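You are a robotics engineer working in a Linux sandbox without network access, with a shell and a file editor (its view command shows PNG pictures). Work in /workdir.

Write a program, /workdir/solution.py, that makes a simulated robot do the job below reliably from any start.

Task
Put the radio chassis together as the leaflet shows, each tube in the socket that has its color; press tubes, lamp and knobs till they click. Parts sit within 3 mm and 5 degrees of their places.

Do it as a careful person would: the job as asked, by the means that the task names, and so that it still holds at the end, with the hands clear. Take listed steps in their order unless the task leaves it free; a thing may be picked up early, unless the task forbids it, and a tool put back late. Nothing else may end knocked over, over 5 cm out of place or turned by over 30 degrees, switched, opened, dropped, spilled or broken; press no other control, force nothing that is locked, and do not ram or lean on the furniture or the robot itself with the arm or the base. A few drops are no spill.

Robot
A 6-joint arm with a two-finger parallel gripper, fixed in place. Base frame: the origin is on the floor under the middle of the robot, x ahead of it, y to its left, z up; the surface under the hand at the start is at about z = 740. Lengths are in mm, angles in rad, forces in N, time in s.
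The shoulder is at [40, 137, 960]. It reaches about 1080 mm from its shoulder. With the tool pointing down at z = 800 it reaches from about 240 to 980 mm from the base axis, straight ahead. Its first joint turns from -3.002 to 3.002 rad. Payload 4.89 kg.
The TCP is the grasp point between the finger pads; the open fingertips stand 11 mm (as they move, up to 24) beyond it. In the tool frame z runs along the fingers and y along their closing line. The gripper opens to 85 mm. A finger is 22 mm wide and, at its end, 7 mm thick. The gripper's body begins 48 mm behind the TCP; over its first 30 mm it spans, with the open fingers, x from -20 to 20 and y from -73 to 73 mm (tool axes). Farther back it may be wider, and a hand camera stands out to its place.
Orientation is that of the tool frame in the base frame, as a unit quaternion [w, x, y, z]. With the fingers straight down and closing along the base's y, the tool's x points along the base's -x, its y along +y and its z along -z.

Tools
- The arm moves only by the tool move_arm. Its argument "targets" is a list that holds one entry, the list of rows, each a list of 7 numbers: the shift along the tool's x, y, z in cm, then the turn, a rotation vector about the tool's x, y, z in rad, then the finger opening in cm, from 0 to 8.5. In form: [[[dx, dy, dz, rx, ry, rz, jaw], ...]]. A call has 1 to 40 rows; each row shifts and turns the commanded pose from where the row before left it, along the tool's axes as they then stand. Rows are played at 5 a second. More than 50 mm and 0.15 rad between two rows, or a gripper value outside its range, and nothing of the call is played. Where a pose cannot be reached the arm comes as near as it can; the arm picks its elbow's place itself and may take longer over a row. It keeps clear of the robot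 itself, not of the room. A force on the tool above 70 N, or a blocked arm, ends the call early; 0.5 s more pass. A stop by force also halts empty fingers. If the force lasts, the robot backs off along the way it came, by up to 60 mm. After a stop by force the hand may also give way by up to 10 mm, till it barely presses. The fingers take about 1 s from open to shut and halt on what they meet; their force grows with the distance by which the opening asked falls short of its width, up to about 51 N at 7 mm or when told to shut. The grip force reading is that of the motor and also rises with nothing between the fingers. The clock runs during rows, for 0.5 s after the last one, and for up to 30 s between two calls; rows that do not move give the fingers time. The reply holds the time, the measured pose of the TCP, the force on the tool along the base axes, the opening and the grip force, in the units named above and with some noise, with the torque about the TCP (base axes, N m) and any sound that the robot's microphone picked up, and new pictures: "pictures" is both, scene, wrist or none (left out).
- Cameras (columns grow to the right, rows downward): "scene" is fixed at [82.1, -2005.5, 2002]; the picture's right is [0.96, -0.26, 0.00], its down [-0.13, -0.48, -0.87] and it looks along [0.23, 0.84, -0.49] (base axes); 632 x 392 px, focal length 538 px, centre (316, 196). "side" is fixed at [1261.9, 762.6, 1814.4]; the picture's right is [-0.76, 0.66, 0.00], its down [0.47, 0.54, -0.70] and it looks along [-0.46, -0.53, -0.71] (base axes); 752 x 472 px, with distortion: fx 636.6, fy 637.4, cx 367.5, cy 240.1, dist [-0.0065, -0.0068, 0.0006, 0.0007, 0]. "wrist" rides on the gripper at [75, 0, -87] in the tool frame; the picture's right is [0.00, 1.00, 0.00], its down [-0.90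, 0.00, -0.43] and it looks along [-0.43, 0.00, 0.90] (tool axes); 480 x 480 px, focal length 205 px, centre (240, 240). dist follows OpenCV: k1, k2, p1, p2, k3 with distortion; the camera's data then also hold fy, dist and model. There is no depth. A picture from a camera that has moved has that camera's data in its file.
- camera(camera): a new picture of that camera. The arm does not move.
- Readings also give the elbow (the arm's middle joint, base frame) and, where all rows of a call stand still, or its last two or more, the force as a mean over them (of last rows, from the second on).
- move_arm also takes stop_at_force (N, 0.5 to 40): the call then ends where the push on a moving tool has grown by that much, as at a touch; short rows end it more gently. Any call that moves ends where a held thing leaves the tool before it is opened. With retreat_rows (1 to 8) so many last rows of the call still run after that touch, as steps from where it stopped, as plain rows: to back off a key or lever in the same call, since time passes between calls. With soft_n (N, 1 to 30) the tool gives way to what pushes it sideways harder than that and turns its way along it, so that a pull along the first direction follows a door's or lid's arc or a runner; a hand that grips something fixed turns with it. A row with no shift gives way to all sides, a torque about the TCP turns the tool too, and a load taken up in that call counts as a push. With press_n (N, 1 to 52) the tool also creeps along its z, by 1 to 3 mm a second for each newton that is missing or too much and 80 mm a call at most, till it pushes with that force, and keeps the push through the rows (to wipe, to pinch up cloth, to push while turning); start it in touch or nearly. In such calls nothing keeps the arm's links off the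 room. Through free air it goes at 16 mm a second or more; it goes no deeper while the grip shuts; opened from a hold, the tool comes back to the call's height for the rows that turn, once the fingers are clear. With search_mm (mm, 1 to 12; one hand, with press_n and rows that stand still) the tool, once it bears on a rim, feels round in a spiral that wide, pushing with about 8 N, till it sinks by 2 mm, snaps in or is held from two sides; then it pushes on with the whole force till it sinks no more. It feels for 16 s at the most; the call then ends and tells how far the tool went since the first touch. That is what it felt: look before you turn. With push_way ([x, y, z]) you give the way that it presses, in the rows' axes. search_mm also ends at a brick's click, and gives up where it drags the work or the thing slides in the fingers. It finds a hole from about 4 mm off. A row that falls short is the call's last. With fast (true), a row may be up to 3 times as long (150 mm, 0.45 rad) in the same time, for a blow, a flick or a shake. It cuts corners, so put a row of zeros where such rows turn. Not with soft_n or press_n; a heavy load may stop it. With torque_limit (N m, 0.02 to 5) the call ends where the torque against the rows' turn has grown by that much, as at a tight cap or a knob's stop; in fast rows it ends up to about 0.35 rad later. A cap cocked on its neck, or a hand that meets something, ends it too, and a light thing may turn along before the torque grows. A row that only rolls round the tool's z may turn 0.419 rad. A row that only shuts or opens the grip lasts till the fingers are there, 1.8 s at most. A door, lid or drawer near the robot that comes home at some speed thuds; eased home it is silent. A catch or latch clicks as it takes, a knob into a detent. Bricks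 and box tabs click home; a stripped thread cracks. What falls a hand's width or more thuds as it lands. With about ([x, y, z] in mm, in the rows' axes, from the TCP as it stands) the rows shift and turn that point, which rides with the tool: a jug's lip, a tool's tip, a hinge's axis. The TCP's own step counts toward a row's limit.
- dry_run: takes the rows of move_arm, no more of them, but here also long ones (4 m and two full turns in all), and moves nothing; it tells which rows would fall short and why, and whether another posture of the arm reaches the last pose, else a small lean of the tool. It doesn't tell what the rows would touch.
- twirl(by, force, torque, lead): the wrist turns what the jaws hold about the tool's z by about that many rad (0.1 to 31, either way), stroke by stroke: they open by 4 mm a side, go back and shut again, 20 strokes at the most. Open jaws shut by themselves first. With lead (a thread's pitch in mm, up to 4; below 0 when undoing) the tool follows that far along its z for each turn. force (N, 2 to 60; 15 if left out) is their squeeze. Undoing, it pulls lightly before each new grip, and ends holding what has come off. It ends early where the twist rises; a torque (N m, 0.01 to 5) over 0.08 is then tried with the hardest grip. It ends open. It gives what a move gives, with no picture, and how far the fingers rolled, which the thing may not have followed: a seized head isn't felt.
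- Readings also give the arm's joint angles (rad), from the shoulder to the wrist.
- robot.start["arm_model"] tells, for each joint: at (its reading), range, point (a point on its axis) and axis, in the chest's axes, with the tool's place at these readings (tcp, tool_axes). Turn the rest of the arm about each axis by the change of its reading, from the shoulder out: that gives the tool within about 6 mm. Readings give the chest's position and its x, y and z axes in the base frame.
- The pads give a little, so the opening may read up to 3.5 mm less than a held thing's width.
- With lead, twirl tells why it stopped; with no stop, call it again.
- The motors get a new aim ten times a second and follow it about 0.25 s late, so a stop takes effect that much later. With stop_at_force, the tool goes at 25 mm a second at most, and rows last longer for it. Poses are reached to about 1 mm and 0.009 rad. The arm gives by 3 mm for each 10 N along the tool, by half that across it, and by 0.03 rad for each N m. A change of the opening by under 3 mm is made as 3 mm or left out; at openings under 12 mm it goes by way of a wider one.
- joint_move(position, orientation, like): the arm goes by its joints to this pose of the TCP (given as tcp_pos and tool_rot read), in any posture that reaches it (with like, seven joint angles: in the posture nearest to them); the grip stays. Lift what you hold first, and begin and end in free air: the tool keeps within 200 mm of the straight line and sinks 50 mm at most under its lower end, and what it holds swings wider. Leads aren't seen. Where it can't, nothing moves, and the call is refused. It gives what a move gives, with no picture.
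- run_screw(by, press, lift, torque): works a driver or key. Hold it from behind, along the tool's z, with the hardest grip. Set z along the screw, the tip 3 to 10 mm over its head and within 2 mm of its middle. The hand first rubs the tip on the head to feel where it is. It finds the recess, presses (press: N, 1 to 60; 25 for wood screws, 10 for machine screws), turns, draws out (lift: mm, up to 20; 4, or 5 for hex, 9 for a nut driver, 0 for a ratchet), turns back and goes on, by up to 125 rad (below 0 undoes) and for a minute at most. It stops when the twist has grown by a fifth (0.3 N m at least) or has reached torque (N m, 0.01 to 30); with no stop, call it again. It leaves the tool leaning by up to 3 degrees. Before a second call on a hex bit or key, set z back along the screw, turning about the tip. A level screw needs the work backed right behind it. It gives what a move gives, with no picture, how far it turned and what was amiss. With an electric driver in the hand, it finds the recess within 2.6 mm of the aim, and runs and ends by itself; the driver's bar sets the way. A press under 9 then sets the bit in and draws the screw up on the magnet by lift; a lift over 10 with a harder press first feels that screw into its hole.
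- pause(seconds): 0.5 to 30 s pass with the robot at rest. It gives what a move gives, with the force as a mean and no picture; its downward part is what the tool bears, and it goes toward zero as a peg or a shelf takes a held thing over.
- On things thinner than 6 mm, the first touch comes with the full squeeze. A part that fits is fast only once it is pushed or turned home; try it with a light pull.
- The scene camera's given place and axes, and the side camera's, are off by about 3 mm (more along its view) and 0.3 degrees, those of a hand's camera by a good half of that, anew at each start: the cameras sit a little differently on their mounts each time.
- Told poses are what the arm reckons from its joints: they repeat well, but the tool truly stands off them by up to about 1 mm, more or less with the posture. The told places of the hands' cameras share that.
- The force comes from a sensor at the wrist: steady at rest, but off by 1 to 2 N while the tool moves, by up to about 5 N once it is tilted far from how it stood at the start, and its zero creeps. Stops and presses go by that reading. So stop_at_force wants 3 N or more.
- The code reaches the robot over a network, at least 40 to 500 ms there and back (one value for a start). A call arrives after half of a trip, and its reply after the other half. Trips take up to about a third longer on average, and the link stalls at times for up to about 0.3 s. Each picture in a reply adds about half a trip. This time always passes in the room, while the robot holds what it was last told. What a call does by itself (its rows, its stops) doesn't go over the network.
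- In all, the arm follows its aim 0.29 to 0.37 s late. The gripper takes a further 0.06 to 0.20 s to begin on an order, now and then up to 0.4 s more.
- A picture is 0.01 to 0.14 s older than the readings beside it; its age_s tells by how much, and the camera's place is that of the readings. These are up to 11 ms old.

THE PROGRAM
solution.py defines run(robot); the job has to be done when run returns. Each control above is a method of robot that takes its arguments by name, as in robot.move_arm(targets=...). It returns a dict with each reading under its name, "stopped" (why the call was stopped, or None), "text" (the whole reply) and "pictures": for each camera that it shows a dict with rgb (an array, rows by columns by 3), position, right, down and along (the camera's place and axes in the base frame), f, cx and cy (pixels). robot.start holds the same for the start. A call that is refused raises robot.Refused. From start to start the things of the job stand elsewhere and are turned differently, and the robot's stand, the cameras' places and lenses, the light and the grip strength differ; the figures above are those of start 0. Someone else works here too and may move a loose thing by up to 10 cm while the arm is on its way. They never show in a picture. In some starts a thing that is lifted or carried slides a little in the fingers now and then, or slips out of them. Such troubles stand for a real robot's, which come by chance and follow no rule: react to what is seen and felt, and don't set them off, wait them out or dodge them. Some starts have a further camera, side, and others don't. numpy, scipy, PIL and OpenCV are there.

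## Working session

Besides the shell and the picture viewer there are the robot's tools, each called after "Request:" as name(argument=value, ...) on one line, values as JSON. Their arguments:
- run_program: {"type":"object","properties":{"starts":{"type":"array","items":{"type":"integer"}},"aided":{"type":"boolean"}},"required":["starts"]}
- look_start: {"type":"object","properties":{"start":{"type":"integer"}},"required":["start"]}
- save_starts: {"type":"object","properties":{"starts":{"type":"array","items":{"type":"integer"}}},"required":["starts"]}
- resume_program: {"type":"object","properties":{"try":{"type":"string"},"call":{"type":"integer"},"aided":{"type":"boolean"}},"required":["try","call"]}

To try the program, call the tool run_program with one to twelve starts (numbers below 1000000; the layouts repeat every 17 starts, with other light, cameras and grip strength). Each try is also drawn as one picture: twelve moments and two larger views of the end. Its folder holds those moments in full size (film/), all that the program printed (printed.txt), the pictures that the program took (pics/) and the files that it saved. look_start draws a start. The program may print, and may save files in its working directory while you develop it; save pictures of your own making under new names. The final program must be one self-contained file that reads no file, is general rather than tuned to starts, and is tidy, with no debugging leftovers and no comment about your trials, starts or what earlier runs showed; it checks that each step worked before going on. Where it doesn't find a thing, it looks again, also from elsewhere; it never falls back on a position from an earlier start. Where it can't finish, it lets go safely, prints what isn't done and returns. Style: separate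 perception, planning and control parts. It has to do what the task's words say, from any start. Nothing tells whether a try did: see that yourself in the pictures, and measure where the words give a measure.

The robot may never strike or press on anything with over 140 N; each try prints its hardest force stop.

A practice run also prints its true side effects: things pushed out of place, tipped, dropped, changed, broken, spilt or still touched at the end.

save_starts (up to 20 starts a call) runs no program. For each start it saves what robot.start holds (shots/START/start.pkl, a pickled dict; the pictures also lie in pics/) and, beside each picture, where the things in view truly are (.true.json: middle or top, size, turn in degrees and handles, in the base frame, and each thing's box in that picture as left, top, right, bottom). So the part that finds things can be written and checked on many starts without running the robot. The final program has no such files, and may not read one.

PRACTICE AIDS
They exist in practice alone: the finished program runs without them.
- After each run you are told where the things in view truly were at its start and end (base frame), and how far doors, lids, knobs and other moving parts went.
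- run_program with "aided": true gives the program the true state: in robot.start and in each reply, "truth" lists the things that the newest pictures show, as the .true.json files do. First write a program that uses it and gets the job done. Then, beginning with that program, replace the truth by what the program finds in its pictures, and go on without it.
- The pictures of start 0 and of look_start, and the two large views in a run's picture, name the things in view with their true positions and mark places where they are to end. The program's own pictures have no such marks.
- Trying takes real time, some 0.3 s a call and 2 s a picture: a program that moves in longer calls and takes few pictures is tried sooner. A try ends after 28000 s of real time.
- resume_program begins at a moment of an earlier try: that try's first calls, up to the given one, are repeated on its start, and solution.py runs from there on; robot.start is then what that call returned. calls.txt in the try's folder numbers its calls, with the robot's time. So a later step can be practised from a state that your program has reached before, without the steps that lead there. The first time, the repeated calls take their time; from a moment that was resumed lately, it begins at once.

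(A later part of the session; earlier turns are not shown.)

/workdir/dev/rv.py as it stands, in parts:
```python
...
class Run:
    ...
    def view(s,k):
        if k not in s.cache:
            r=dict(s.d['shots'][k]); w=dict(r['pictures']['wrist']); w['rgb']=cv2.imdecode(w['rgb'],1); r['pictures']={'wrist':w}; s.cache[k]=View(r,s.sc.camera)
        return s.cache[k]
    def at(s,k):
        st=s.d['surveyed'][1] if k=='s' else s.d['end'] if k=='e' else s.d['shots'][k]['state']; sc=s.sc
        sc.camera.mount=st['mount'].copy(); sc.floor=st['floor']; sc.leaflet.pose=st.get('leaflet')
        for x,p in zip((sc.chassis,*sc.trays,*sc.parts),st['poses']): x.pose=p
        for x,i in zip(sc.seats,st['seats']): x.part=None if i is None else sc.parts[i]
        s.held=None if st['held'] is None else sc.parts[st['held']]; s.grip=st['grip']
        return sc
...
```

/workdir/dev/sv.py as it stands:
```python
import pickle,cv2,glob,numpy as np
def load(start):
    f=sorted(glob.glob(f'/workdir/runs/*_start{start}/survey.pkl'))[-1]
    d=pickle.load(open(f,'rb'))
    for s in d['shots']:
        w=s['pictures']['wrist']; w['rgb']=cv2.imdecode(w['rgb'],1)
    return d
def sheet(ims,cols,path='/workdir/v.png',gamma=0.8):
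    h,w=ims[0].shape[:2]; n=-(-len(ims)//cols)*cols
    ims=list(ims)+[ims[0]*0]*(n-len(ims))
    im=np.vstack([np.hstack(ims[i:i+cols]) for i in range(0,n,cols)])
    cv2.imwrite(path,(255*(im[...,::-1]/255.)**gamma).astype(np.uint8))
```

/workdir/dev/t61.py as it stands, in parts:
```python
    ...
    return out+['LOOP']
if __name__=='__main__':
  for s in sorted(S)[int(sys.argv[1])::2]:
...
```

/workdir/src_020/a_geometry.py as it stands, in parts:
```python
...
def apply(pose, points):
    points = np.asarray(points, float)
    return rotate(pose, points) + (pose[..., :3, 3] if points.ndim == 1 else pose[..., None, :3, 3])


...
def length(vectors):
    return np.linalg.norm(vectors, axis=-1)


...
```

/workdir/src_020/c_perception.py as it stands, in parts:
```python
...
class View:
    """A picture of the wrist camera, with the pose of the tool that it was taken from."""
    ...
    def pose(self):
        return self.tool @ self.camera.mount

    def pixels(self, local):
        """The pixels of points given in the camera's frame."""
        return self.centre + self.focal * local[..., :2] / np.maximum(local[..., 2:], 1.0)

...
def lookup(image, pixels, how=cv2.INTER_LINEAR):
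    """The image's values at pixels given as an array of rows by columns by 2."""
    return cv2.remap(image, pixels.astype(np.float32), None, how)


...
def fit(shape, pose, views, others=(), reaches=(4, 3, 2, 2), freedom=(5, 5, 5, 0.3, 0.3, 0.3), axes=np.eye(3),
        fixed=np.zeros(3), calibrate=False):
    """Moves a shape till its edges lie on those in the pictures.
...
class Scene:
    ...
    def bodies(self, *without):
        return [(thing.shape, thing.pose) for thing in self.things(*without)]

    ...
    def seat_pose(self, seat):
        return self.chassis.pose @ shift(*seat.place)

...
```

```bash
cd /workdir && grep -n "TROUBLE\|PLAN\|found\|DISPLACED\|SEATED\|watch" runs/020_start518/log.txt | cut -c1-200 | head -90
```

```text
52:  found dial plate 0.75 [ 659.7 -305.   761.9] tilt 0.9 az 176 yaw -0.0
54:  found speaker 0.59 [ 736.1 -246.9  786.8] tilt 1.1 az -37 yaw -0.9
56:  found coil can 0.74 [ 533.2 -462.8  754.3] tilt 88.1 az -107 yaw -35.4
58:  found coil can 0.70 [ 743.2 -344.1  776.3] tilt 2.2 az 142 yaw 17.0
60:  found capacitor 0.67 [664.6 206.6 781. ] tilt 0.6 az -14 yaw -0.2
62:  found red tube 0.62 [796.6 239.3 754.4] tilt 87.4 az -92 yaw -68.3
64:  found green tube 0.56 [601.5 233.6 759.9] tilt 88.7 az 178 yaw -166.1
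66:  found gold tube 0.69 [664.3 284.5 785. ] tilt 0.6 az -145 yaw -0.2
68:  found white tube 0.78 [841.9 322.5 758.2] tilt 90.1 az 89 yaw -19.1
70:  found black tube 0.62 [864.4 430.7 758.8] tilt 90.2 az 122 yaw -47.5
72:  found lamp 0.55 none
73:  found large knob 0.75 [ 667.8 -178.7  753.4] tilt 15.0 az 110 yaw 124.9
75:  found small knob 0.72 [ 574.2 -362.2  756.8] tilt 11.1 az 113 yaw 114.5
77:  found small knob 0.55 none
78:  found shield 0.50 [590.2 377.6 775.3] tilt 1.6 az -171 yaw -0.0
80:  found shield 0.45 none
81:  found lamp 0.60 [ 678.7 -378.7  756.2] tilt 96.3 az 94 yaw -90.1
83:  found small knob 0.55 none
84:  found shield 0.45 none
125:  found small knob 0.82 [ 651.8 -430.8  752.2] tilt 15.9 az -98 yaw -114.0
127:  found shield 0.53 [558.1 168.4 772.9] tilt 11.2 az -128 yaw -136.8
136:PLAN capacitor [664.9 206.5 780.8] tilt 0.0 az 41 yaw -0.2 lean 0>0 seat cost 0.0 open 37 w 21
156:  SEATED capacitor foot [ 0.5 -0.3  0.4] deg [ 0.  0. -0.]
163:PLAN coil can [ 742.8 -344.3  776.5] tilt 0.0 az 146 yaw 19.3 lean 0>0 seat cost 0.0 open 44 w 28
184:  SEATED coil can foot [-0.4 -0.1  0.1] deg [-0.   1.3 -0. ]
195:PLAN coil can [ 533.4 -463.   754.1] tilt 89.3 az -107 yaw -27.1 lean 30>60 seat cost 3.7 open 44 w 28
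218:  SEATED coil can foot [ 0.1 -0.2  0.9] deg [0.  0.  0.6]
224:  watch red tube [0.33]
225:PLAN black tube [865.7 431.  759.3] tilt 89.5 az 121 yaw 117.7 lean 46>45 seat cost 2.3 open 54 w 38
229:  watch black tube [0.29]
252:  SEATED black tube foot [ 1.   0.3 -0.2] deg [-0.4 -0.4 -0. ]
267:PLAN white tube [842.5 322.4 758.6] tilt 90.3 az 90 yaw -39.6 lean 47>45 seat cost 3.0 open 51 w 35
295:  SEATED white tube foot [ 0.5  0.9 -0.4] deg [0. 0. 0.]
301:PLAN green tube [601.5 233.6 760.4] tilt 89.2 az 179 yaw -158.6 lean 32>60 seat cost 3.8 open 42 w 26
310:TROUBLE green tube: the arm stopped on its way
323:  found green tube 0.70 none
377:  found green tube 0.61 [526.5 221.7 754.7] tilt 97.8 az -175 yaw -5.7
384:TROUBLE green tube: it is hemmed in
391:  watch tube tray [0.31 0.38]
392:PLAN red tube [798.  239.3 755.1] tilt 86.7 az -90 yaw -72.4 lean 27>60 seat cost 2.9 open 45 w 29
401:TROUBLE red tube: the arm stopped on its way
414:  found red tube 0.70 none
468:  found red tube 0.58 [796.9 240.1 757.1] tilt 85.5 az -94 yaw -12.9
475:  watch tube tray [0.39 0.29]
476:PLAN red tube [796.7 240.  756.8] tilt 85.0 az -94 yaw -14.0 lean 25>60 seat cost 2.7 open 45 w 29
509:  SEATED red tube foot [-0.5 -0.4 -0.4] deg [ 0.  0. -0.]
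516:  watch chassis [0.33]
517:PLAN gold tube [664.5 284.7 785.2] tilt 0.0 az 95 yaw -0.1 lean 0>0 seat cost 0.0 open 45 w 29
543:  SEATED gold tube foot [-1.1  0.1 -0.2] deg [-0.1  1.2  0. ]
549:TROUBLE green tube: it is hemmed in
561:PLAN shield [558.1 168.3 772.7] tilt 11.0 az -129 yaw -136.8 lean 16>5 stage cost 0.8 open 56 w 40
572:TROUBLE green tube: it cannot be made out in the fingers
584:  watch shield [0.05 0.07]
595:  found shield 0.60 none
649:  found shield 0.51 [538.6 142.3 760.5] tilt 89.1 az 109 yaw 29.7
656:PLAN shield [538.7 142.2 760.5] tilt 89.1 az 109 yaw 29.8 lean 44>33 stage cost 1.9 open 22 w 6
661:  watch shield [0.34]
666:TROUBLE green tube: there is no free way
678:  watch shield [0.14 0.16]
689:  found shield 0.60 none
743:  found shield 0.51 [545.3 146.  760.4] tilt 89.5 az 112 yaw -155.4
750:PLAN shield [545.3 146.  760.5] tilt 89.5 az 112 yaw -155.6 lean 44>35 stage cost 2.0 open 22 w 6
755:  watch shield [0.31]
760:TROUBLE green tube: there is no free way
772:  watch shield [0.3  0.25]
783:  found shield 0.60 none
837:  found shield 0.54 [546.5 148.5 760.8] tilt 91.2 az -64 yaw 25.1
844:PLAN shield [546.6 148.5 760.8] tilt 91.2 az -64 yaw 24.9 lean 61>18 stage cost 1.1 open 56 w 40
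856:TROUBLE green tube: it cannot be made out in the fingers
878:  watch coil can [0.31 0.41 0.43 0.2  0.31]
879:  watch capacitor [0.38 0.42 0.17 0.25]
880:  watch red tube [0.26 0.27 0.1  0.21]
881:  watch gold tube [0.16 0.19 0.22 0.13]
882:  watch white tube [0.25 0.47 0.11]
883:  watch black tube [0.25 0.11 0.25]
884:DISPLACED red tube
885:DISPLACED gold tube
886:DISPLACED white tube
887:DISPLACED black tube
888:  found shield 0.60 none
889:  found red tube 0.70 none
890:  found gold tube 0.70 none
891:  found white tube 0.70 none
892:  found black tube 0.70 none
946:  found shield 0.45 none
947:TROUBLE green tube: the shield is not to be seen
959:  watch capacitor [0.48 0.23 0.3  0.39 0.29]
960:  found black tube 0.70 none
1013:  found black tube 0.55 none
1014:TROUBLE black tube: the black tube is not to be seen
```

View /workdir/runs/020_start518/film.png

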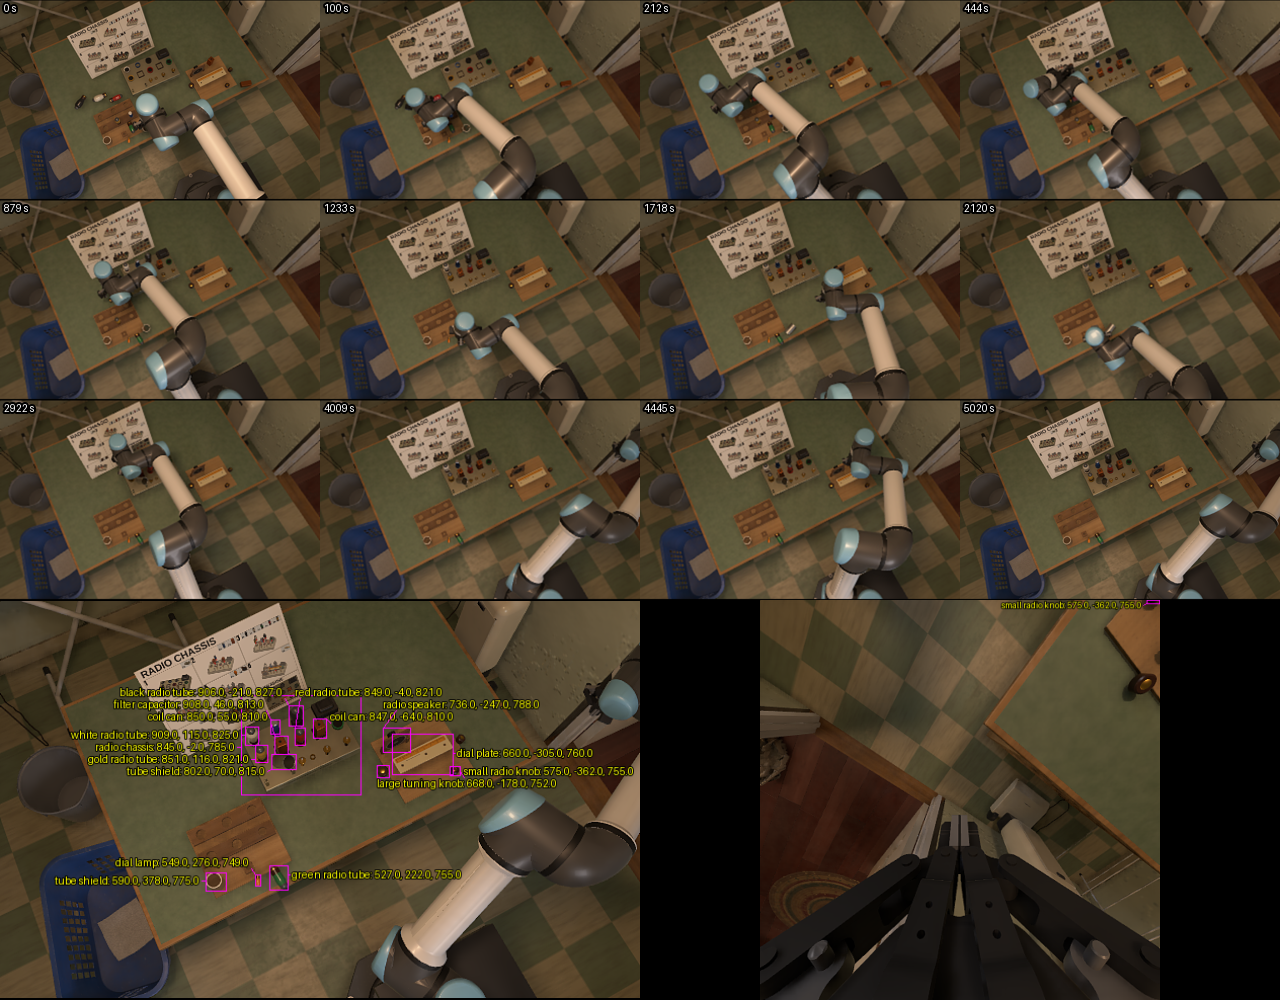

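```bash
cd /workdir && cat dev/rv.py dev/show.py; sed -n 296,330p runs/020_start518/log.txt | cut -c1-260; sed -n 545,600p runs/020_start518/log.txt | cut -c1-260 | grep -v "view\|#.*pictures"
```

```text
"""helpers for recorded runs"""
from lib import *
import lib
LOG=[]; lib.report=LOG.append
class Run:
    def __init__(s,name):
        s.dir=sorted(glob.glob(f'/workdir/runs/{name}' if '_' in str(name) else f'/workdir/runs/*_start{name}'))[-1]
        s.d=d=pickle.load(open(s.dir+'/views.pkl','rb')); s.start=d['start']; s.sc=Scene(s.start); s.cache={}; s.n=len(d['shots'])
        s.sc.camera.learn_light([s.view(k) for k in range(9)])
    def view(s,k):
        if k not in s.cache:
            r=dict(s.d['shots'][k]); w=dict(r['pictures']['wrist']); w['rgb']=cv2.imdecode(w['rgb'],1); r['pictures']={'wrist':w}; s.cache[k]=View(r,s.sc.camera)
        return s.cache[k]
    def at(s,k):
        st=s.d['surveyed'][1] if k=='s' else s.d['end'] if k=='e' else s.d['shots'][k]['state']; sc=s.sc
        sc.camera.mount=st['mount'].copy(); sc.floor=st['floor']; sc.leaflet.pose=st.get('leaflet')
        for x,p in zip((sc.chassis,*sc.trays,*sc.parts),st['poses']): x.pose=p
        for x,i in zip(sc.seats,st['seats']): x.part=None if i is None else sc.parts[i]
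        s.held=None if st['held'] is None else sc.parts[st['held']]; s.grip=st['grip']
        return sc
    def part(s,name,i=0): return [p for p in s.sc.parts if name in p.name][i]
    def crop(s,k,c,half=60,px=300,model=True,after=1):
        sc=s.at(min(k+after,s.n-1)); v=s.view(k); u=v.project(c).astype(int); h=int(min(230,half*205/apply(inverse(v.pose),c)[2]))
        return cv2.resize(overlay(v,sc.bodies() if model else [],4,(u[0]-h,u[1]-h,u[0]+h,u[1]+h)),(px,px),interpolation=cv2.INTER_AREA)
"""show.py run:part:k,k,k ... : crops round a part"""
from rv import *
ims=[]
for a in sys.argv[1:]:
    name,pn,ks=a.split(':'); r=Run(name); ks=list(map(int,ks.split(','))); r.at(min(ks[-1]+1,r.n-1)); p=r.part(pn.rstrip('01'),int(pn[-1]) if pn[-1] in '01' else 0); c=p.middle if p.pose is not None else p.lost_at
    print(name,describe(p),'chassis frame',apply(inverse(r.sc.chassis.pose),c),'leaflet',None if r.sc.leaflet.pose is None else apply(inverse(r.sc.leaflet.pose),c))
    print([t for t in r.d['shots'][ks[-1]].get('truth',[]) if pn.split()[0].rstrip('01') in t['name']])
    for k in ks:
        try: ims.append(r.crop(k,c,110,380))
        except Exception: ims.append(np.zeros((380,380,3),np.uint8))
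sheet(ims,4)
    #130 t578 [602.  235.5 862.8] e[ 0.9  2.1 -0.2] r0.002 F[ 0.07  0.5  -0.35] w42.0 g0.1 pictures 
    view 69
    #131 t584 [601.9 235.1 863.2] e[0.6 1.1 0.2] r0.007 F[-0.13  0.27 -0.22] w42.0 g0.0 pictures 
    view 70
  track green tube True 0.40 n182 foot [0.  0.5 1. ] deg [ 0.  -0.7  0.8]
PLAN green tube [601.5 233.6 760.4] tilt 89.2 az 179 yaw -158.6 lean 32>60 seat cost 3.8 open 42 w 26
    #132 t589 [601.9 235.2 863.3] e[0.3 0.6 0.2] r0.003 F[-0.17  0.26 -0.22] w42.0 g0.0  
    #133 t593 [566.  249.3 816.8] e[-0.7  0.2 -0.3] r0.001 F[-0.32  0.   -0.47] w42.0 g0.1 pictures 
    view 71
  track green tube True 0.39 n273 foot [ 0.   0.3 -0. ] deg [ 0.  -0.1  0.3]
    #134 t598 [588.6 238.9 778.5] e[ 0.1  0.1 -0.6] r0.003 F[-0.08  0.51 -0.79] w42.0 g0.1 stop_at_force 
    #135 t600 [588.6 238.9 778.6] e[ 0.1  0.1 -0.5] r0.003 F[-0.17  0.46 -0.38] w26.4 g47.1  
    #136 t603 [588.6 238.9 813.5] e[ 0.1  0.1 -0.6] r0.003 F[-0.5  0.3 -0.8] w26.4 g46.8  
    #137 t604 [588.4 239.4 905.2] e[-252.4  382.7   53.8] r2.458 F[ 0.4  0.1 -0.6] w0.0 g29.6 pictures stopped in row 5: the held thing left the tool; the commanded pose is now the measured one
TROUBLE green tube: the arm stopped on its way
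    #138 t606 [588.5 239.6 911.6] e[0.1 0.2 0.5] r0.000 F[ 0.31  0.66 -0.9 ] w0.0 g37.4 stop_at_force 
    #139 t609 [588.5 239.6 911.5] e[0.1 0.2 0.4] r0.000 F[ 0.34  0.71 -0.89] w85.1 g0.1  
    #140 t617 [603.  240.5 913.5] e[-0.  -0.2  0.1] r0.003 F[ 0.12  0.1  -0.66] w85.1 g0.0 pictures 
    view 72
    #141 t622 [574.5 257.5 909.6] e[0.3 0.1 0.4] r0.005 F[ 0.52  0.71 -1.11] w85.1 g0.2 pictures 
    view 73
    #142 t628 [595.3 232.4 913.6] e[-0.1  0.1  0.2] r0.001 F[ 0.05  0.44 -1.14] w85.1 g0.0 pictures 
    view 74
    #143 t633 [598.6 199.1 908.9] e[-0.2 -0.1 -0.3] r0.006 F[-0.26  0.22 -0.55] w85.1 g0.0 pictures 
    view 75
    #144 t638 [606.6 230.9 913.1] e[-0.  -0.1 -0.3] r0.005 F[ 0.06  0.78 -0.04] w85.1 g0.0 pictures 
    view 76
  found green tube 0.70 none
    #145 t645 [821.8  11.4 943.2] e[-0.3 -0.2  0. ] r0.005 F[-0.27  0.44 -1.24] w85.1 g0.1 pictures 
    view 77
    #146 t651 [847.3 -29.7 944.5] e[-0.1 -0.   0.9] r0.006 F[-0.05  0.41 -0.72] w85.1 g0.1 pictures 
    view 78
    #147 t656 [872.7  10.5 943.1] e[ 0.3 -0.4 -0.1] r0.004 F[ 0.35  0.35 -0.92] w85.1 g0.0 pictures 
    view 79
    #148 t661 [824.6   9.9 943.8] e[0.6 0.1 0.2] r0.003 F[-0.06  0.59 -0.4 ] w85.1 g0.0 pictures 
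  track green tube True 0.44 n174 foot [-0.1  0.2 -0.4] deg [-0.1  0.3  0.4]
TROUBLE green tube: it is hemmed in
    #258 t1233 [521.8 211.8 911.6] e[ 0.4 -0.2  0.5] r0.003 F[-0.59  0.04 -0.78] w35.9 g0.0 stop_at_force 
  track green tube True 0.46 n173 foot [ 0.1 -0.2  0. ] deg [ 0.  -0.2 -0. ]
  track green tube True 0.46 n173 foot [ 0.1 -0.1  0.2] deg [ 0.1 -0.3 -0.2]
PLAN shield [558.1 168.3 772.7] tilt 11.0 az -129 yaw -136.8 lean 16>5 stage cost 0.8 open 56 w 40
    #263 t1312 [521.8 211.8 879.1] e[ 0.1  0.1 -0.5] r0.002 F[-0.57  0.63 -0.83] w56.0 g0.0  
  track shield True 0.49 n259 foot [ 0.1  0.3 -0. ] deg [ 0.5 -0.3  0. ]
    #265 t1324 [550.2 165.7 813.5] e[-0.1  0.6 -0.5] r0.002 F[-0.5   0.4  -1.06] w56.0 g0.1 stop_at_force 
    #266 t1326 [550.2 165.7 813.6] e[-0.1  0.6 -0.4] r0.002 F[-0.55  0.45 -1.02] w41.2 g45.1  
    #267 t1329 [550.8 165.2 848.9] e[ 0.5  0.1 -0.1] r0.002 F[-0.3  0.6 -1.2] w41.2 g45.2  
  held shield 0.09 n49 foot [-0. -0. -0.] deg [-0.  0.  0.]
TROUBLE green tube: it cannot be made out in the fingers
    #269 t1345 [547.6 166.1 837.3] e[-2.9  0.6 -1.8] r0.017 F[-0.35  0.82 -1.17] w39.1 g45.4  
    #270 t1352 [548.3 166.1 807.4] e[-2.2  0.6  4.3] r0.011 F[-0.5  0.5 -0.8] w39.1 g45.2 stop_at_force stopped in row 27: the force on the tool changed by as much as was asked; the commanded pose now lies on the row's line, as far along as the tool got
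  DOWN [-2.22  0.64 -6.73]
    #271 t1354 [548.3 166.1 807.4] e[0. 0. 0.] r0.000 F[-0.34  0.65 -0.99] w56.0 g0.0  
    #273 t1360 [536.6 168.4 910.8] e[-0.3 -0.1 -0.3] r0.000 F[ 0.05  0.84 -1.24] w56.0 g0.1 stop_at_force 
  track green tube True 0.46 n180 foot [-0.  -0.3 -0.2] deg [ 0.   0.4 -0.2]
  watch shield [0.05 0.07]
  found shield 0.60 none
```

```bash
cd /workdir/dev && cat > t63.py <<'EOF'
from rv import *
import glob
for d in sorted(glob.glob('/workdir/runs/0[12]*_start*/views.pkl'))[-26:]:
    n=d.split('/')[-2]
    try: r=Run(n)
    except Exception as e: print(n,e); continue
    V=[r.view(k) for k in (2,5,10,20,25)]
    L=open(d.replace('views.pkl','log.txt')).read().split('\n')
    s=[float(l.split('True')[1].split()[0]) for l in L if l.startswith('  track') and 'True' in l][:40]
    print(n,'grain %.4f'%np.mean([v.grain for v in V]),'bright %.0f'%np.mean([np.median(v.rgb[:240]) for v in V]),'f %.0f'%V[0].focal,'support %.2f'%np.median(s),flush=True)
    del r
EOF
timeout 560 python t63.py
```

```text
011_start102 grain 0.0036 bright 66 f 205 support 0.74
012_start205 grain 0.0058 bright 58 f 205 support 0.68
012_start207 grain 0.0036 bright 66 f 205 support 0.69
012_start212 grain 0.0075 bright 76 f 205 support 0.69
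013_start207 grain 0.0036 bright 69 f 205 support 0.67
013_start209 grain 0.0059 bright 69 f 205 support 0.66
013_start212 grain 0.0075 bright 76 f 205 support 0.68
013_start213 grain 0.0042 bright 63 f 205 support 0.65
014_start306 grain 0.0052 bright 67 f 205 support 0.69
014_start308 grain 0.0058 bright 67 f 205 support 0.53
014_start309 grain 0.0043 bright 73 f 205 support 0.67
014_start310 grain 0.0038 bright 75 f 205 support 0.72
015_start324 grain 0.0063 bright 81 f 205 support 0.62
015_start329 grain 0.0036 bright 63 f 205 support 0.65
015_start333 grain 0.0050 bright 67 f 205 support 0.64
015_start337 grain 0.0054 bright 69 f 205 support 0.72
019_start413 grain 0.0079 bright 61 f 205 support 0.67
019_start417 grain 0.0038 bright 53 f 205 support 0.70
019_start419 grain 0.0045 bright 80 f 205 support 0.69
019_start424 grain 0.0048 bright 69 f 205 support 0.68
020_start513 grain 0.0043 bright 62 f 205 support 0.72
020_start517 grain 0.0042 bright 65 f 205 support 0.73
020_start518 grain 0.0071 bright 60 f 205 support 0.47
020_start522 grain 0.0048 bright 75 f 205 support 0.70
```

```bash
cd /workdir/dev && cat lib.py; cat > t64.py <<'EOF'
from rv import *
ims=[]
for n,ks in (('020_start518',(12,30,69)),('014_start308',(12,24,40)),('020_start517',(12,24,40))):
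    r=Run(n)
    for k in ks: ims.append(np.clip(r.view(k).rgb.astype(float)*1.7,0,255).astype(np.uint8))
sheet(ims,3)
EOF
python t64.py
```

```text
import glob,sys,pickle,time
sys.path.insert(0,'/workdir/dev')
for f in sorted(glob.glob('/workdir/src/[a-z]_*.py')): exec(compile(open(f).read(),f,'exec'))
from sv import load,sheet
np.set_printoptions(suppress=True,linewidth=170,precision=2)
STARTS=[102,103,104,122]+list(range(106,119))
def views_of(s):
    d=load(s); st=dict(d['start']); 
    w=dict(d['shots'][0]['pictures']['wrist']); T=frame(np.transpose(st['arm_model']['tool_axes']),st['tcp_pos'])@frame([[0,-0.9025,-0.4307],[1,0,0],[0,-0.4307,0.9025]],[75,0,-87.4])
    w.update(right=T[:3,0],down=T[:3,1],along=T[:3,2],position=T[:3,3]); st['pictures']={'wrist':w}
    cam=Camera(st); return d,cam,[View(r,cam) for r in d['shots']]
def overlay(view,things,sc=3,crop=None,others=(),gain=1.4):
    im=cv2.resize(np.clip(view.rgb*float(gain),0,255).astype(np.uint8),None,fx=sc,fy=sc,interpolation=cv2.INTER_CUBIC)
    for i,(sh,T) in enumerate(things):
        P,_=visible_outline(sh,T,view,list(things[:i])+list(things[i+1:])+list(others))
        for u,v in (view.project(apply(T,P))+.5)*sc-.5: cv2.circle(im,(int(round(u)),int(round(v))),1 if sc>3 else 0,(0,255,255),-1)
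    if crop is not None:
        im=cv2.copyMakeBorder(im,*[300*sc]*4,cv2.BORDER_CONSTANT); l,t,r,b=[int((c+300)*sc) for c in crop]; im=im[t:b,l:r]
    return im
def closeups(views,things,c,n=4,half=55,px=260,others=()):
    vs=sorted([v for v in views if v.sees(c[None],[])[0] and v.frames(v.project(c),25)],key=lambda v:length(v.pose[:3,3]-c))[:n]; out=[]
    for v in vs:
        u=v.project(c); h=int(min(200,half*205/apply(inverse(v.pose),c)[2])); u=u.astype(int)
        out.append(cv2.resize(overlay(v,things,4,(u[0]-h,u[1]-h,u[0]+h,u[1]+h),others),(px,px),interpolation=cv2.INTER_AREA))
    return out+[np.zeros((px,px,3),np.uint8)]*(n-len(out))
```

View /workdir/v.png

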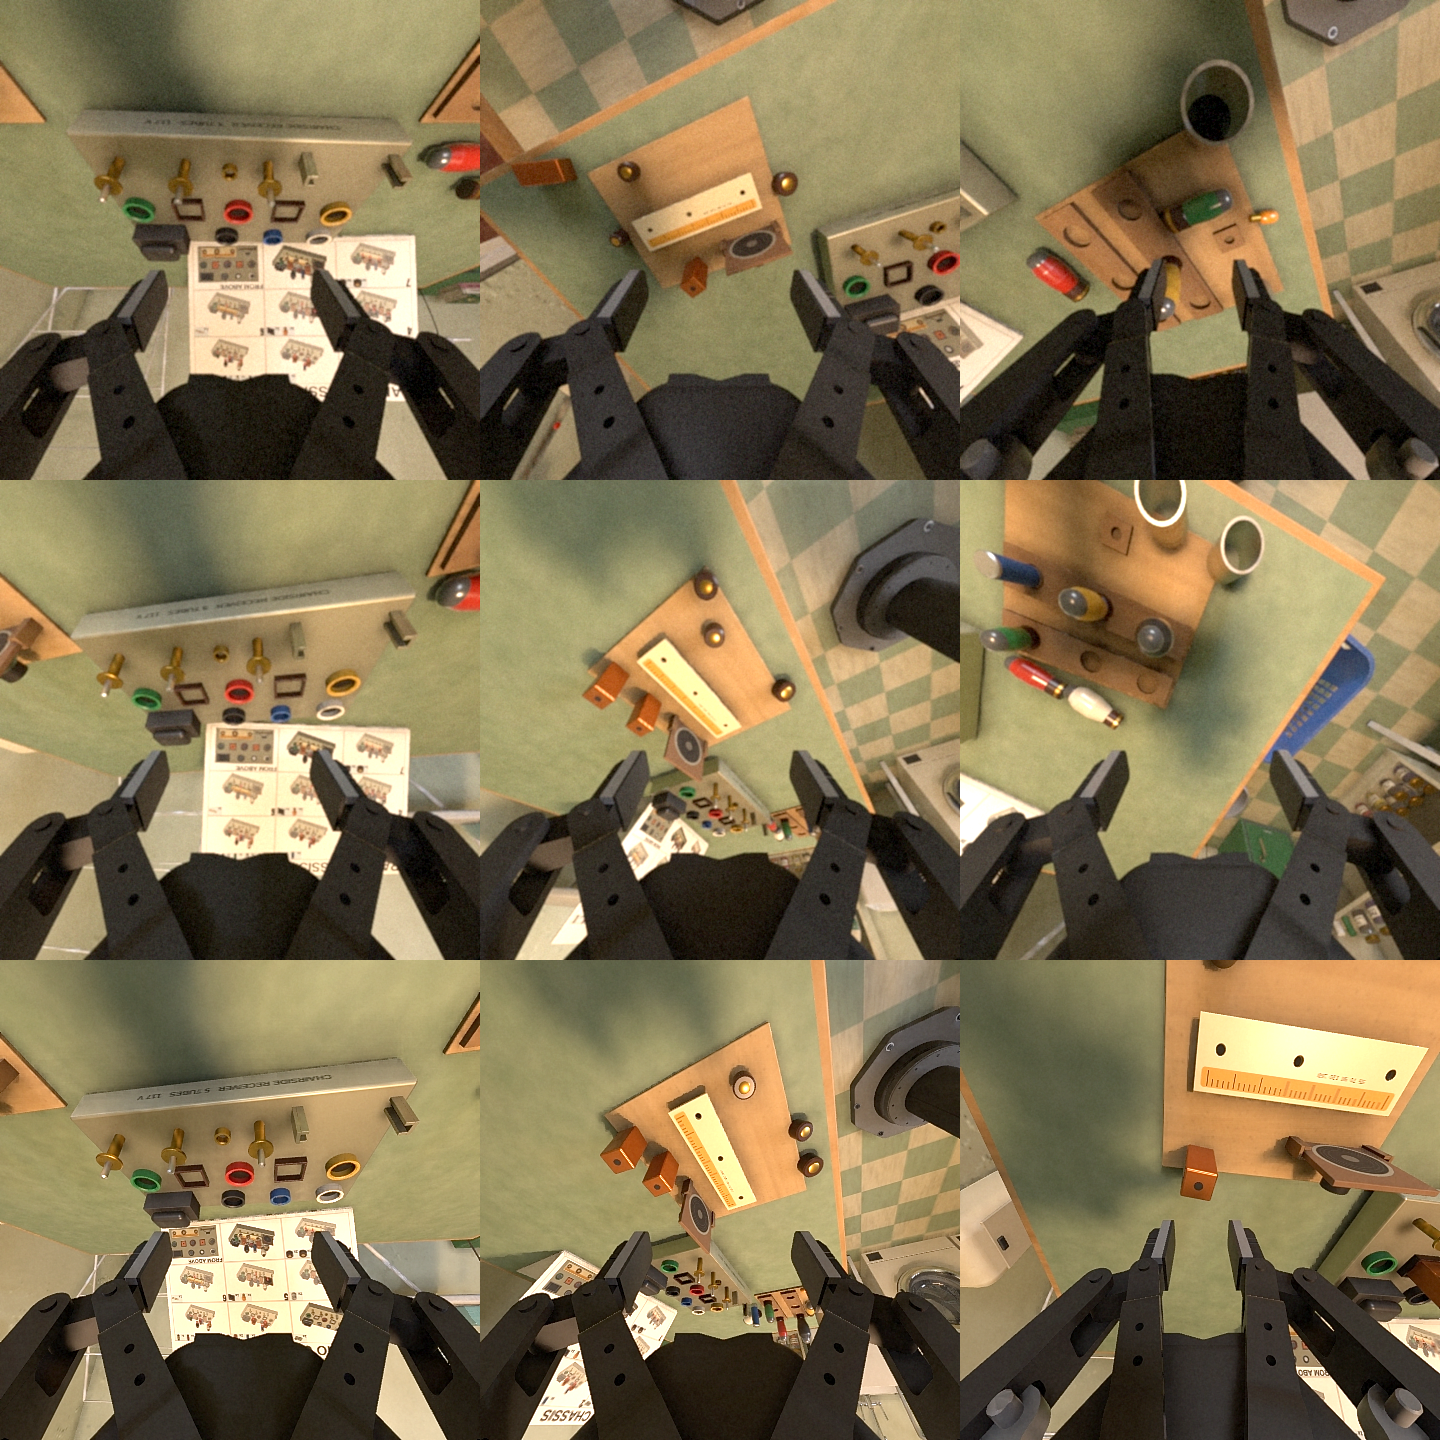

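Request:
save_starts(starts=[2000,2001,2002,2003,2004,2005,2006,2007,2008,2009,2010,2011,2012,2013,2014,2015,2016,2017,2018,2019])

```text
shots/2000: start.pkl, pics/000_scene.true.json, pics/000_wrist.true.json, pics/000_side.true.json
shots/2001: start.pkl, pics/000_scene.true.json, pics/000_wrist.true.json, pics/000_side.true.json
shots/2002: start.pkl, pics/000_scene.true.json, pics/000_wrist.true.json, pics/000_side.true.json
shots/2003: start.pkl, pics/000_scene.true.json, pics/000_wrist.true.json, pics/000_side.true.json
shots/2004: start.pkl, pics/000_scene.true.json, pics/000_wrist.true.json, pics/000_side.true.json
shots/2005: start.pkl, pics/000_scene.true.json, pics/000_wrist.true.json, pics/000_side.true.json
shots/2006: start.pkl, pics/000_scene.true.json, pics/000_wrist.true.json, pics/000_side.true.json
shots/2007: start.pkl, pics/000_scene.true.json, pics/000_wrist.true.json, pics/000_side.true.json
shots/2008: start.pkl, pics/000_scene.true.json, pics/000_wrist.true.json, pics/000_side.true.json
shots/2009: start.pkl, pics/000_scene.true.json, pics/000_wrist.true.json, pics/000_side.true.json
shots/2010: start.pkl, pics/000_scene.true.json, pics/000_wrist.true.json, pics/000_side.true.json
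shots/2011: start.pkl, pics/000_scene.true.json, pics/000_wrist.true.json, pics/000_side.true.json
shots/2012: start.pkl, pics/000_scene.true.json, pics/000_wrist.true.json, pics/000_side.true.json
shots/2013: start.pkl, pics/000_scene.true.json, pics/000_wrist.true.json, pics/000_side.true.json
shots/2014: start.pkl, pics/000_scene.true.json, pics/000_wrist.true.json, pics/000_side.true.json
shots/2015: start.pkl, pics/000_scene.true.json, pics/000_wrist.true.json, pics/000_side.true.json
shots/2016: start.pkl, pics/000_scene.true.json, pics/000_wrist.true.json, pics/000_side.true.json
shots/2017: start.pkl, pics/000_scene.true.json, pics/000_wrist.true.json, pics/000_side.true.json
shots/2018: start.pkl, pics/000_scene.true.json, pics/000_wrist.true.json, pics/000_side.true.json
shots/2019: start.pkl, pics/000_scene.true.json, pics/000_wrist.true.json, pics/000_side.true.json
```

Request:
save_starts(starts=[2020,2021,2022,2023,2024,2025,2026,2027,2028,2029,2030,2031,2032,2033,2034,2035,518,308,517,413])

```text
shots/2020: start.pkl, pics/000_scene.true.json, pics/000_wrist.true.json, pics/000_side.true.json
shots/2021: start.pkl, pics/000_scene.true.json, pics/000_wrist.true.json, pics/000_side.true.json
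shots/2022: start.pkl, pics/000_scene.true.json, pics/000_wrist.true.json, pics/000_side.true.json
shots/2023: start.pkl, pics/000_scene.true.json, pics/000_wrist.true.json, pics/000_side.true.json
shots/2024: start.pkl, pics/000_scene.true.json, pics/000_wrist.true.json, pics/000_side.true.json
shots/2025: start.pkl, pics/000_scene.true.json, pics/000_wrist.true.json, pics/000_side.true.json
shots/2026: start.pkl, pics/000_scene.true.json, pics/000_wrist.true.json, pics/000_side.true.json
shots/2027: start.pkl, pics/000_scene.true.json, pics/000_wrist.true.json, pics/000_side.true.json
shots/2028: start.pkl, pics/000_scene.true.json, pics/000_wrist.true.json, pics/000_side.true.json
shots/2029: start.pkl, pics/000_scene.true.json, pics/000_wrist.true.json, pics/000_side.true.json
shots/2030: start.pkl, pics/000_scene.true.json, pics/000_wrist.true.json, pics/000_side.true.json
shots/2031: start.pkl, pics/000_scene.true.json, pics/000_wrist.true.json, pics/000_side.true.json
shots/2032: start.pkl, pics/000_scene.true.json, pics/000_wrist.true.json, pics/000_side.true.json
shots/2033: start.pkl, pics/000_scene.true.json, pics/000_wrist.true.json, pics/000_side.true.json
shots/2034: start.pkl, pics/000_scene.true.json, pics/000_wrist.true.json, pics/000_side.true.json
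shots/2035: start.pkl, pics/000_scene.true.json, pics/000_wrist.true.json, pics/000_side.true.json
shots/518: start.pkl, pics/000_scene.true.json, pics/000_wrist.true.json, pics/000_side.true.json
shots/308: start.pkl, pics/000_scene.true.json, pics/000_wrist.true.json, pics/000_side.true.json
shots/517: start.pkl, pics/000_scene.true.json, pics/000_wrist.true.json, pics/000_side.true.json
shots/413: start.pkl, pics/000_scene.true.json, pics/000_wrist.true.json, pics/000_side.true.json
```

```bash
cd /workdir/dev && cat > t65.py <<'EOF'
from rv import *
def grad(g,s):
    g=cv2.GaussianBlur(g,(0,0),s); return np.hypot(cv2.Sobel(g,-1,1,0),cv2.Sobel(g,-1,0,1))/8
def quality(rgb):
    g=np.sqrt(rgb.astype(np.float32).mean(-1)/255+.02); a,b=grad(g,0.5),grad(g,2.0)
    m=(b>np.percentile(b,98))&(a>=cv2.dilate(a,np.ones((3,3)))*0.9)
    ratio=np.median(a[m]/b[m]); var=(4.4-0.65*ratio**2)/(ratio**2-1)
    tone=np.sqrt(cv2.GaussianBlur(rgb.astype(np.float32),(0,0),0.7)/255+0.02)
    return ratio,np.median(length(tone[:,2:]-tone[:,:-2]))/2,np.median(rgb[:240])
if __name__=='__main__':
    out=[]
    for d in glob.glob('/workdir/shots/*/start.pkl'):
        st=pickle.load(open(d,'rb')); out.append((*quality(st['pictures']['wrist']['rgb']),int(d.split('/')[-2])))
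    out.sort()
    for o in out: print('%.2f %.4f %3.0f %6d L%d | '%(*o,o[-1]%17),end='' if (out.index(o)+1)%4 else '\n')
EOF
python t65.py
```

```text
1.88 0.0071  76     11 L11 | 1.91 0.0036  61   2019 L13 | 1.95 0.0053  69    308 L2 | 1.98 0.0065  65    518 L8 | 
2.00 0.0032  72   2035 L12 | 2.00 0.0052  62      5 L5 | 2.01 0.0032  74   2028 L5 | 2.03 0.0049  69   2014 L8 | 
2.03 0.0036  70   2008 L2 | 2.04 0.0046  66   2015 L9 | 2.05 0.0044  64   2025 L2 | 2.08 0.0059  66     18 L1 | 
2.11 0.0031  70      9 L9 | 2.15 0.0041  79     37 L3 | 2.17 0.0034  57     10 L10 | 2.19 0.0036  79      6 L6 | 
2.19 0.0034  68      1 L1 | 2.20 0.0032  60      4 L4 | 2.24 0.0044  73   2034 L11 | 2.26 0.0051  59   2033 L10 | 
2.28 0.0044  70 777777 L10 | 2.29 0.0044  87 999999 L8 | 2.31 0.0037  60   2024 L1 | 2.33 0.0050  75   2021 L15 | 
2.34 0.0051  48   2013 L7 | 2.34 0.0046  65   2001 L12 | 2.35 0.0064  77   2017 L11 | 2.36 0.0030  72   2031 L8 | 
2.39 0.0066  65   2011 L5 | 2.40 0.0040  69     12 L12 | 2.41 0.0065  64   2020 L14 | 2.41 0.0038  65   2012 L6 | 
2.41 0.0038  81   2030 L7 | 2.42 0.0033  68     13 L13 | 2.42 0.0043  67   7777 L8 | 2.44 0.0045  67   1003 L0 | 
2.44 0.0032  85      0 L0 | 2.45 0.0039  67      7 L7 | 2.46 0.0050  72     16 L16 | 2.47 0.0070  75      2 L2 | 
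2.47 0.0041  79  54321 L6 | 2.49 0.0056  61   2026 L3 | 2.50 0.0046  61   2018 L12 | 2.50 0.0055  68    105 L3 | 
2.51 0.0043  69      3 L3 | 2.52 0.0036  66   2027 L4 | 2.55 0.0040  66 123456 L2 | 2.56 0.0031  69 500000 L13 | 
2.57 0.0034  70   2009 L3 | 2.60 0.0050  68     19 L2 | 2.62 0.0037  64   2005 L16 | 2.63 0.0035  69     17 L0 | 
2.63 0.0031  72   2006 L0 | 2.64 0.0051  68   2003 L14 | 2.64 0.0043  78   2016 L10 | 2.64 0.0070  64     54 L3 | 
2.65 0.0068  66   2500 L1 | 2.65 0.0064  56  12345 L3 | 2.66 0.0056  75   2029 L6 | 2.67 0.0033  51   2000 L11 | 
2.67 0.0051  64     15 L15 | 2.68 0.0033  72   2004 L15 | 2.68 0.0040  56     14 L14 | 2.69 0.0042  72   2032 L9 | 
2.69 0.0073  59    311 L5 | 2.71 0.0045  67   2023 L0 | 2.73 0.0061  63   2002 L13 | 2.79 0.0038  72    517 L7 | 
2.81 0.0072  62  99999 L5 | 2.91 0.0048  67   2022 L16 | 2.93 0.0033  73   2010 L4 | 2.95 0.0046  57   2007 L1 | 
2.97 0.0041  52      8 L8 | 2.98 0.0049  71     20 L3 | 3.02 0.0069  72    413 L5 | 
```

```bash
cd /workdir/dev && cat > t66.py <<'EOF'
"""true and false single-view supports under degradation and with changed edge filters"""
from rv import *
from t65 import quality
def degraded(r,k,blur,noise):
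    s=dict(r.d['shots'][k]); w=dict(s['pictures']['wrist']); im=cv2.imdecode(w['rgb'],1).astype(np.float32)
    if blur: im=cv2.GaussianBlur(im,(0,0),blur)
    if noise: im=im+np.random.default_rng(k).normal(0,1,im.shape)*noise*np.sqrt(im/60+0.3)
    w['rgb']=np.clip(im+.5,0,255).astype(np.uint8); s['pictures']={'wrist':w}; return s
def cases(r,ks):
    first=list(r.d['surveyed'][1]['poses'][3:]); out=[]
    for k in ks:
        sc=r.at(min(k+1,r.n-1)); eye=r.view(k).pose[:3,3]; r.cache.pop(k)
        for i,p in enumerate(sc.parts):
            if p.pose is None or p is r.held: continue
            seat=[s for s in sc.seats if s.name==p.name][0]
            alts=[(True,p.pose)]+[(False,q) for q in (first[i],sc.seat_pose(seat)) if q is not None and all(length(apply(q,p.shape.middle)-o.middle)>25 for o in sc.parts if o.pose is not None)]
            for t,q in alts:
                if length(eye-apply(q,p.shape.middle))<260+2*p.shape.radius: out.append((k,t,p,q,sc.bodies(p)))
    return out
def evaluate(r,C,blur=0,noise=0,View=View):
    res=[]; last=None
    for k,t,p,q,oth in C:
        if k!=last: v=View(degraded(r,k,blur,noise),r.sc.camera); last=k
        s=p.shape.radius; m=fit(p.shape,q,[v],oth,(3,2),(1.5,)*3+(2/s,)*3)
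        if m.count>=max(s,20): res.append((t,m.support,length(apply(m.pose,p.shape.middle)-apply(q,p.shape.middle))))
    res=np.array(res); T,F=res[res[:,0]==1],res[res[:,0]==0]
    return f'true {np.percentile(T[:,1],[2,10,50,90])} false {np.percentile(F[:,1],[10,50,90,98])} wrong order {100*(T[:,1,None]<F[:,1]).mean():.2f}% move {np.percentile(T[:,2],[50,90])} n {len(T)},{len(F)} q {np.array(quality(v.rgb))*(1,100,0)}'
def prepared(name,step=3,top=999):
    r=Run(name); n=r.d['surveyed'][0]; return r,cases(r,range(n,min(r.n-1,top),step))
if __name__=='__main__':
    r,C=prepared('020_start518',2,125); print('518',evaluate(r,C))
    r,C=prepared('014_start308'); print('308',evaluate(r,C))
    r,C=prepared('020_start517')
    for b,n in ((0,0),(0,2.5),(1.1,1.5),(1.1,2.8),(1.3,3.2)): print('517',b,n,evaluate(r,C,b,n),flush=True)
EOF
time python t66.py
```

```text
518 true [0.31 0.35 0.5  0.65] false [0.04 0.08 0.25 0.35] wrong order 0.77% move [0.33 0.69] n 110,161 q [2.01 0.64 0.  ]
308 true [0.25 0.37 0.52 0.68] false [0.03 0.08 0.23 0.3 ] wrong order 0.73% move [0.36 0.75] n 106,114 q [1.94 0.55 0.  ]
517 0 0 true [0.3  0.55 0.71 0.84] false [0.02 0.09 0.21 0.31] wrong order 0.44% move [0.28 0.6 ] n 120,103 q [2.8  0.37 0.  ]
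517 0 2.5 true [0.28 0.51 0.66 0.79] false [0.02 0.07 0.2  0.3 ] wrong order 0.56% move [0.29 0.6 ] n 120,103 q [2.8  0.68 0.  ]
517 1.1 1.5 true [0.25 0.4  0.57 0.72] false [0.01 0.06 0.19 0.3 ] wrong order 0.79% move [0.3  0.56] n 120,103 q [1.81 0.44 0.  ]
517 1.1 2.8 true [0.21 0.34 0.52 0.64] false [0.02 0.06 0.18 0.26] wrong order 0.93% move [0.29 0.57] n 120,103 q [1.81 0.69 0.  ]
517 1.3 3.2 true [0.2  0.29 0.45 0.59] false [0.02 0.05 0.18 0.28] wrong order 1.21% move [0.27 0.57] n 120,103 q [1.66 0.77 0.  ]
real	0m20.583s
user	0m19.811s
sys	0m0.928s
```

```bash
cd /workdir/dev && cat > t67.py <<'EOF'
from t66 import *
def variant(sigma=0.7,tang=(-1,0,1),floor=0.004,gain=2.5,sharp=0,chroma=0,cross=0.5):
    class V(View):
        def __init__(s,reply,camera):
            super().__init__(reply,camera); im=s.rgb.astype(np.float32)
            t=cv2.GaussianBlur(im,(0,0),sigma)
            if sharp: t=np.maximum(t+sharp*(t-cv2.GaussianBlur(t,(0,0),1.3)),0)
            s.tone=np.sqrt(t/255+0.02)
            s.grain=np.median(length(s.tone[:,2:]-s.tone[:,:-2]))/2*np.sqrt(3/len(tang))
        def find_edges(self, pixels, normals, reach):
            offsets = np.arange(-reach - 1, reach + 1.01, 1 / 3)
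            line = pixels[:, None] + normals[:, None] * offsets[:, None]
            tangents = (normals[:, ::-1] * (-1, 1))[:, None]
            S=[lookup(self.tone, line + k * tangents, cv2.INTER_CUBIC) for k in tang]
            profile = sum(S)/len(S); before,after=S[0],S[-1]
            slope = length(profile[:, 4:] - profile[:, :-4]) * 0.75
            peaks = (slope[:, 1:-1] >= slope[:, :-2]) & (slope[:, 1:-1] > slope[:, 2:])
            merit = peaks * slope[:, 1:-1] * np.exp(-0.5 * (offsets[3:-3] / (0.6 * reach)) ** 2)
            rows, best = np.arange(len(pixels)), merit.argmax(1) + 1
            left, peak, right = (slope[rows, best + k] for k in (-1, 0, 1))
            fraction = np.clip(0.5 * (left - right) / np.minimum(left - 2 * peak + right, -1e-9), -1, 1)
            across = np.maximum(peak - length(after - before)[rows, best + 2] *cross/tang[-1], 0) * merit.any(1)
            return offsets[best + 2] + fraction / 3, across ** 2 / (across ** 2 + (gain * self.grain + floor) ** 2)
    return V
if __name__=='__main__':
    sets=[prepared('020_start518',2,125)+(0,0),prepared('020_start517')+(1.3,3.2),prepared('020_start513')+(0,0)]
    T5=(-2,-1,0,1,2)
    for kw in (dict(),dict(sigma=1.0),dict(tang=T5),dict(sharp=1.5),dict(sharp=1.5,tang=T5),dict(sharp=3,tang=T5),dict(sigma=1,sharp=3,tang=T5),dict(floor=.002,gain=1.5),dict(floor=.002,gain=1.5,tang=T5),dict(floor=.002,gain=1.5,tang=T5,sharp=1.5)):
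        print(kw)
        for r,C,b,n in sets: print('   ',evaluate(r,C,b,n,variant(**kw)).split(' n ')[0],flush=True)
EOF
time python t67.py
```

```text
{}
    true [0.31 0.35 0.5  0.65] false [0.04 0.08 0.25 0.35] wrong order 0.77% move [0.33 0.69]
    true [0.2  0.29 0.45 0.59] false [0.02 0.05 0.18 0.28] wrong order 1.21% move [0.27 0.57]
    true [0.23 0.51 0.72 0.81] false [0.02 0.1  0.25 0.28] wrong order 0.85% move [0.33 0.65]
{'sigma': 1.0}
    true [0.24 0.34 0.49 0.64] false [0.03 0.08 0.24 0.34] wrong order 0.94% move [0.33 0.69]
    true [0.21 0.32 0.49 0.63] false [0.01 0.05 0.18 0.28] wrong order 0.99% move [0.28 0.56]
    true [0.24 0.45 0.65 0.77] false [0.02 0.09 0.24 0.27] wrong order 0.84% move [0.35 0.67]
{'tang': (-2, -1, 0, 1, 2)}
    true [0.34 0.38 0.53 0.68] false [0.05 0.1  0.25 0.37] wrong order 0.51% move [0.35 0.71]
    true [0.21 0.34 0.48 0.63] false [0.03 0.06 0.2  0.31] wrong order 1.07% move [0.28 0.58]
    true [0.25 0.53 0.72 0.83] false [0.03 0.11 0.26 0.29] wrong order 0.84% move [0.34 0.64]
{'sharp': 1.5}
    true [0.31 0.36 0.49 0.66] false [0.05 0.1  0.25 0.36] wrong order 0.71% move [0.31 0.67]
    true [0.17 0.26 0.39 0.54] false [0.02 0.05 0.17 0.23] wrong order 1.46% move [0.26 0.56]
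    true [0.26 0.57 0.74 0.82] false [0.03 0.12 0.26 0.3 ] wrong order 0.84% move [0.32 0.67]
{'sharp': 1.5, 'tang': (-2, -1, 0, 1, 2)}
    true [0.36 0.41 0.55 0.69] false [0.07 0.12 0.27 0.38] wrong order 0.42% move [0.33 0.69]
    true [0.2  0.32 0.46 0.6 ] false [0.04 0.07 0.2  0.28] wrong order 1.25% move [0.29 0.58]
    true [0.26 0.6  0.76 0.85] false [0.04 0.15 0.27 0.33] wrong order 0.88% move [0.35 0.7 ]
{'sharp': 3, 'tang': (-2, -1, 0, 1, 2)}
    true [0.37 0.41 0.55 0.68] false [0.07 0.13 0.28 0.37] wrong order 0.41% move [0.33 0.69]
    true [0.2  0.31 0.45 0.58] false [0.04 0.07 0.2  0.3 ] wrong order 1.34% move [0.29 0.58]
    true [0.28 0.62 0.77 0.85] false [0.04 0.16 0.28 0.34] wrong order 0.83% move [0.34 0.7 ]
{'sigma': 1, 'sharp': 3, 'tang': (-2, -1, 0, 1, 2)}
    true [0.34 0.4  0.55 0.68] false [0.06 0.12 0.28 0.38] wrong order 0.47% move [0.33 0.68]
    true [0.22 0.35 0.48 0.63] false [0.03 0.07 0.21 0.34] wrong order 1.15% move [0.29 0.63]
    true [0.27 0.56 0.72 0.82] false [0.03 0.14 0.27 0.34] wrong order 0.80% move [0.37 0.68]
{'floor': 0.002, 'gain': 1.5}
    true [0.36 0.42 0.57 0.69] false [0.07 0.13 0.28 0.39] wrong order 0.45% move [0.35 0.7 ]
    true [0.24 0.37 0.52 0.66] false [0.04 0.08 0.22 0.34] wrong order 0.92% move [0.29 0.56]
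    true [0.25 0.54 0.74 0.84] false [0.05 0.13 0.27 0.32] wrong order 0.94% move [0.33 0.66]
{'floor': 0.002, 'gain': 1.5, 'tang': (-2, -1, 0, 1, 2)}
    true [0.39 0.43 0.59 0.7 ] false [0.08 0.14 0.3  0.41] wrong order 0.34% move [0.36 0.73]
    true [0.24 0.4  0.54 0.71] false [0.06 0.1  0.23 0.37] wrong order 0.95% move [0.3  0.57]
    true [0.28 0.57 0.75 0.86] false [0.06 0.15 0.28 0.33] wrong order 0.78% move [0.35 0.65]
{'floor': 0.002, 'gain': 1.5, 'tang': (-2, -1, 0, 1, 2), 'sharp': 1.5}
    true [0.41 0.46 0.61 0.72] false [0.11 0.18 0.31 0.43] wrong order 0.31% move [0.35 0.7 ]
    true [0.25 0.42 0.54 0.68] false [0.09 0.13 0.25 0.37] wrong order 1.17% move [0.31 0.58]
    true [0.29 0.63 0.78 0.87] false [0.08 0.2  0.3  0.35] wrong order 0.84% move [0.35 0.7 ]
real	1m28.670s
user	1m26.343s
sys	0m2.205s
```

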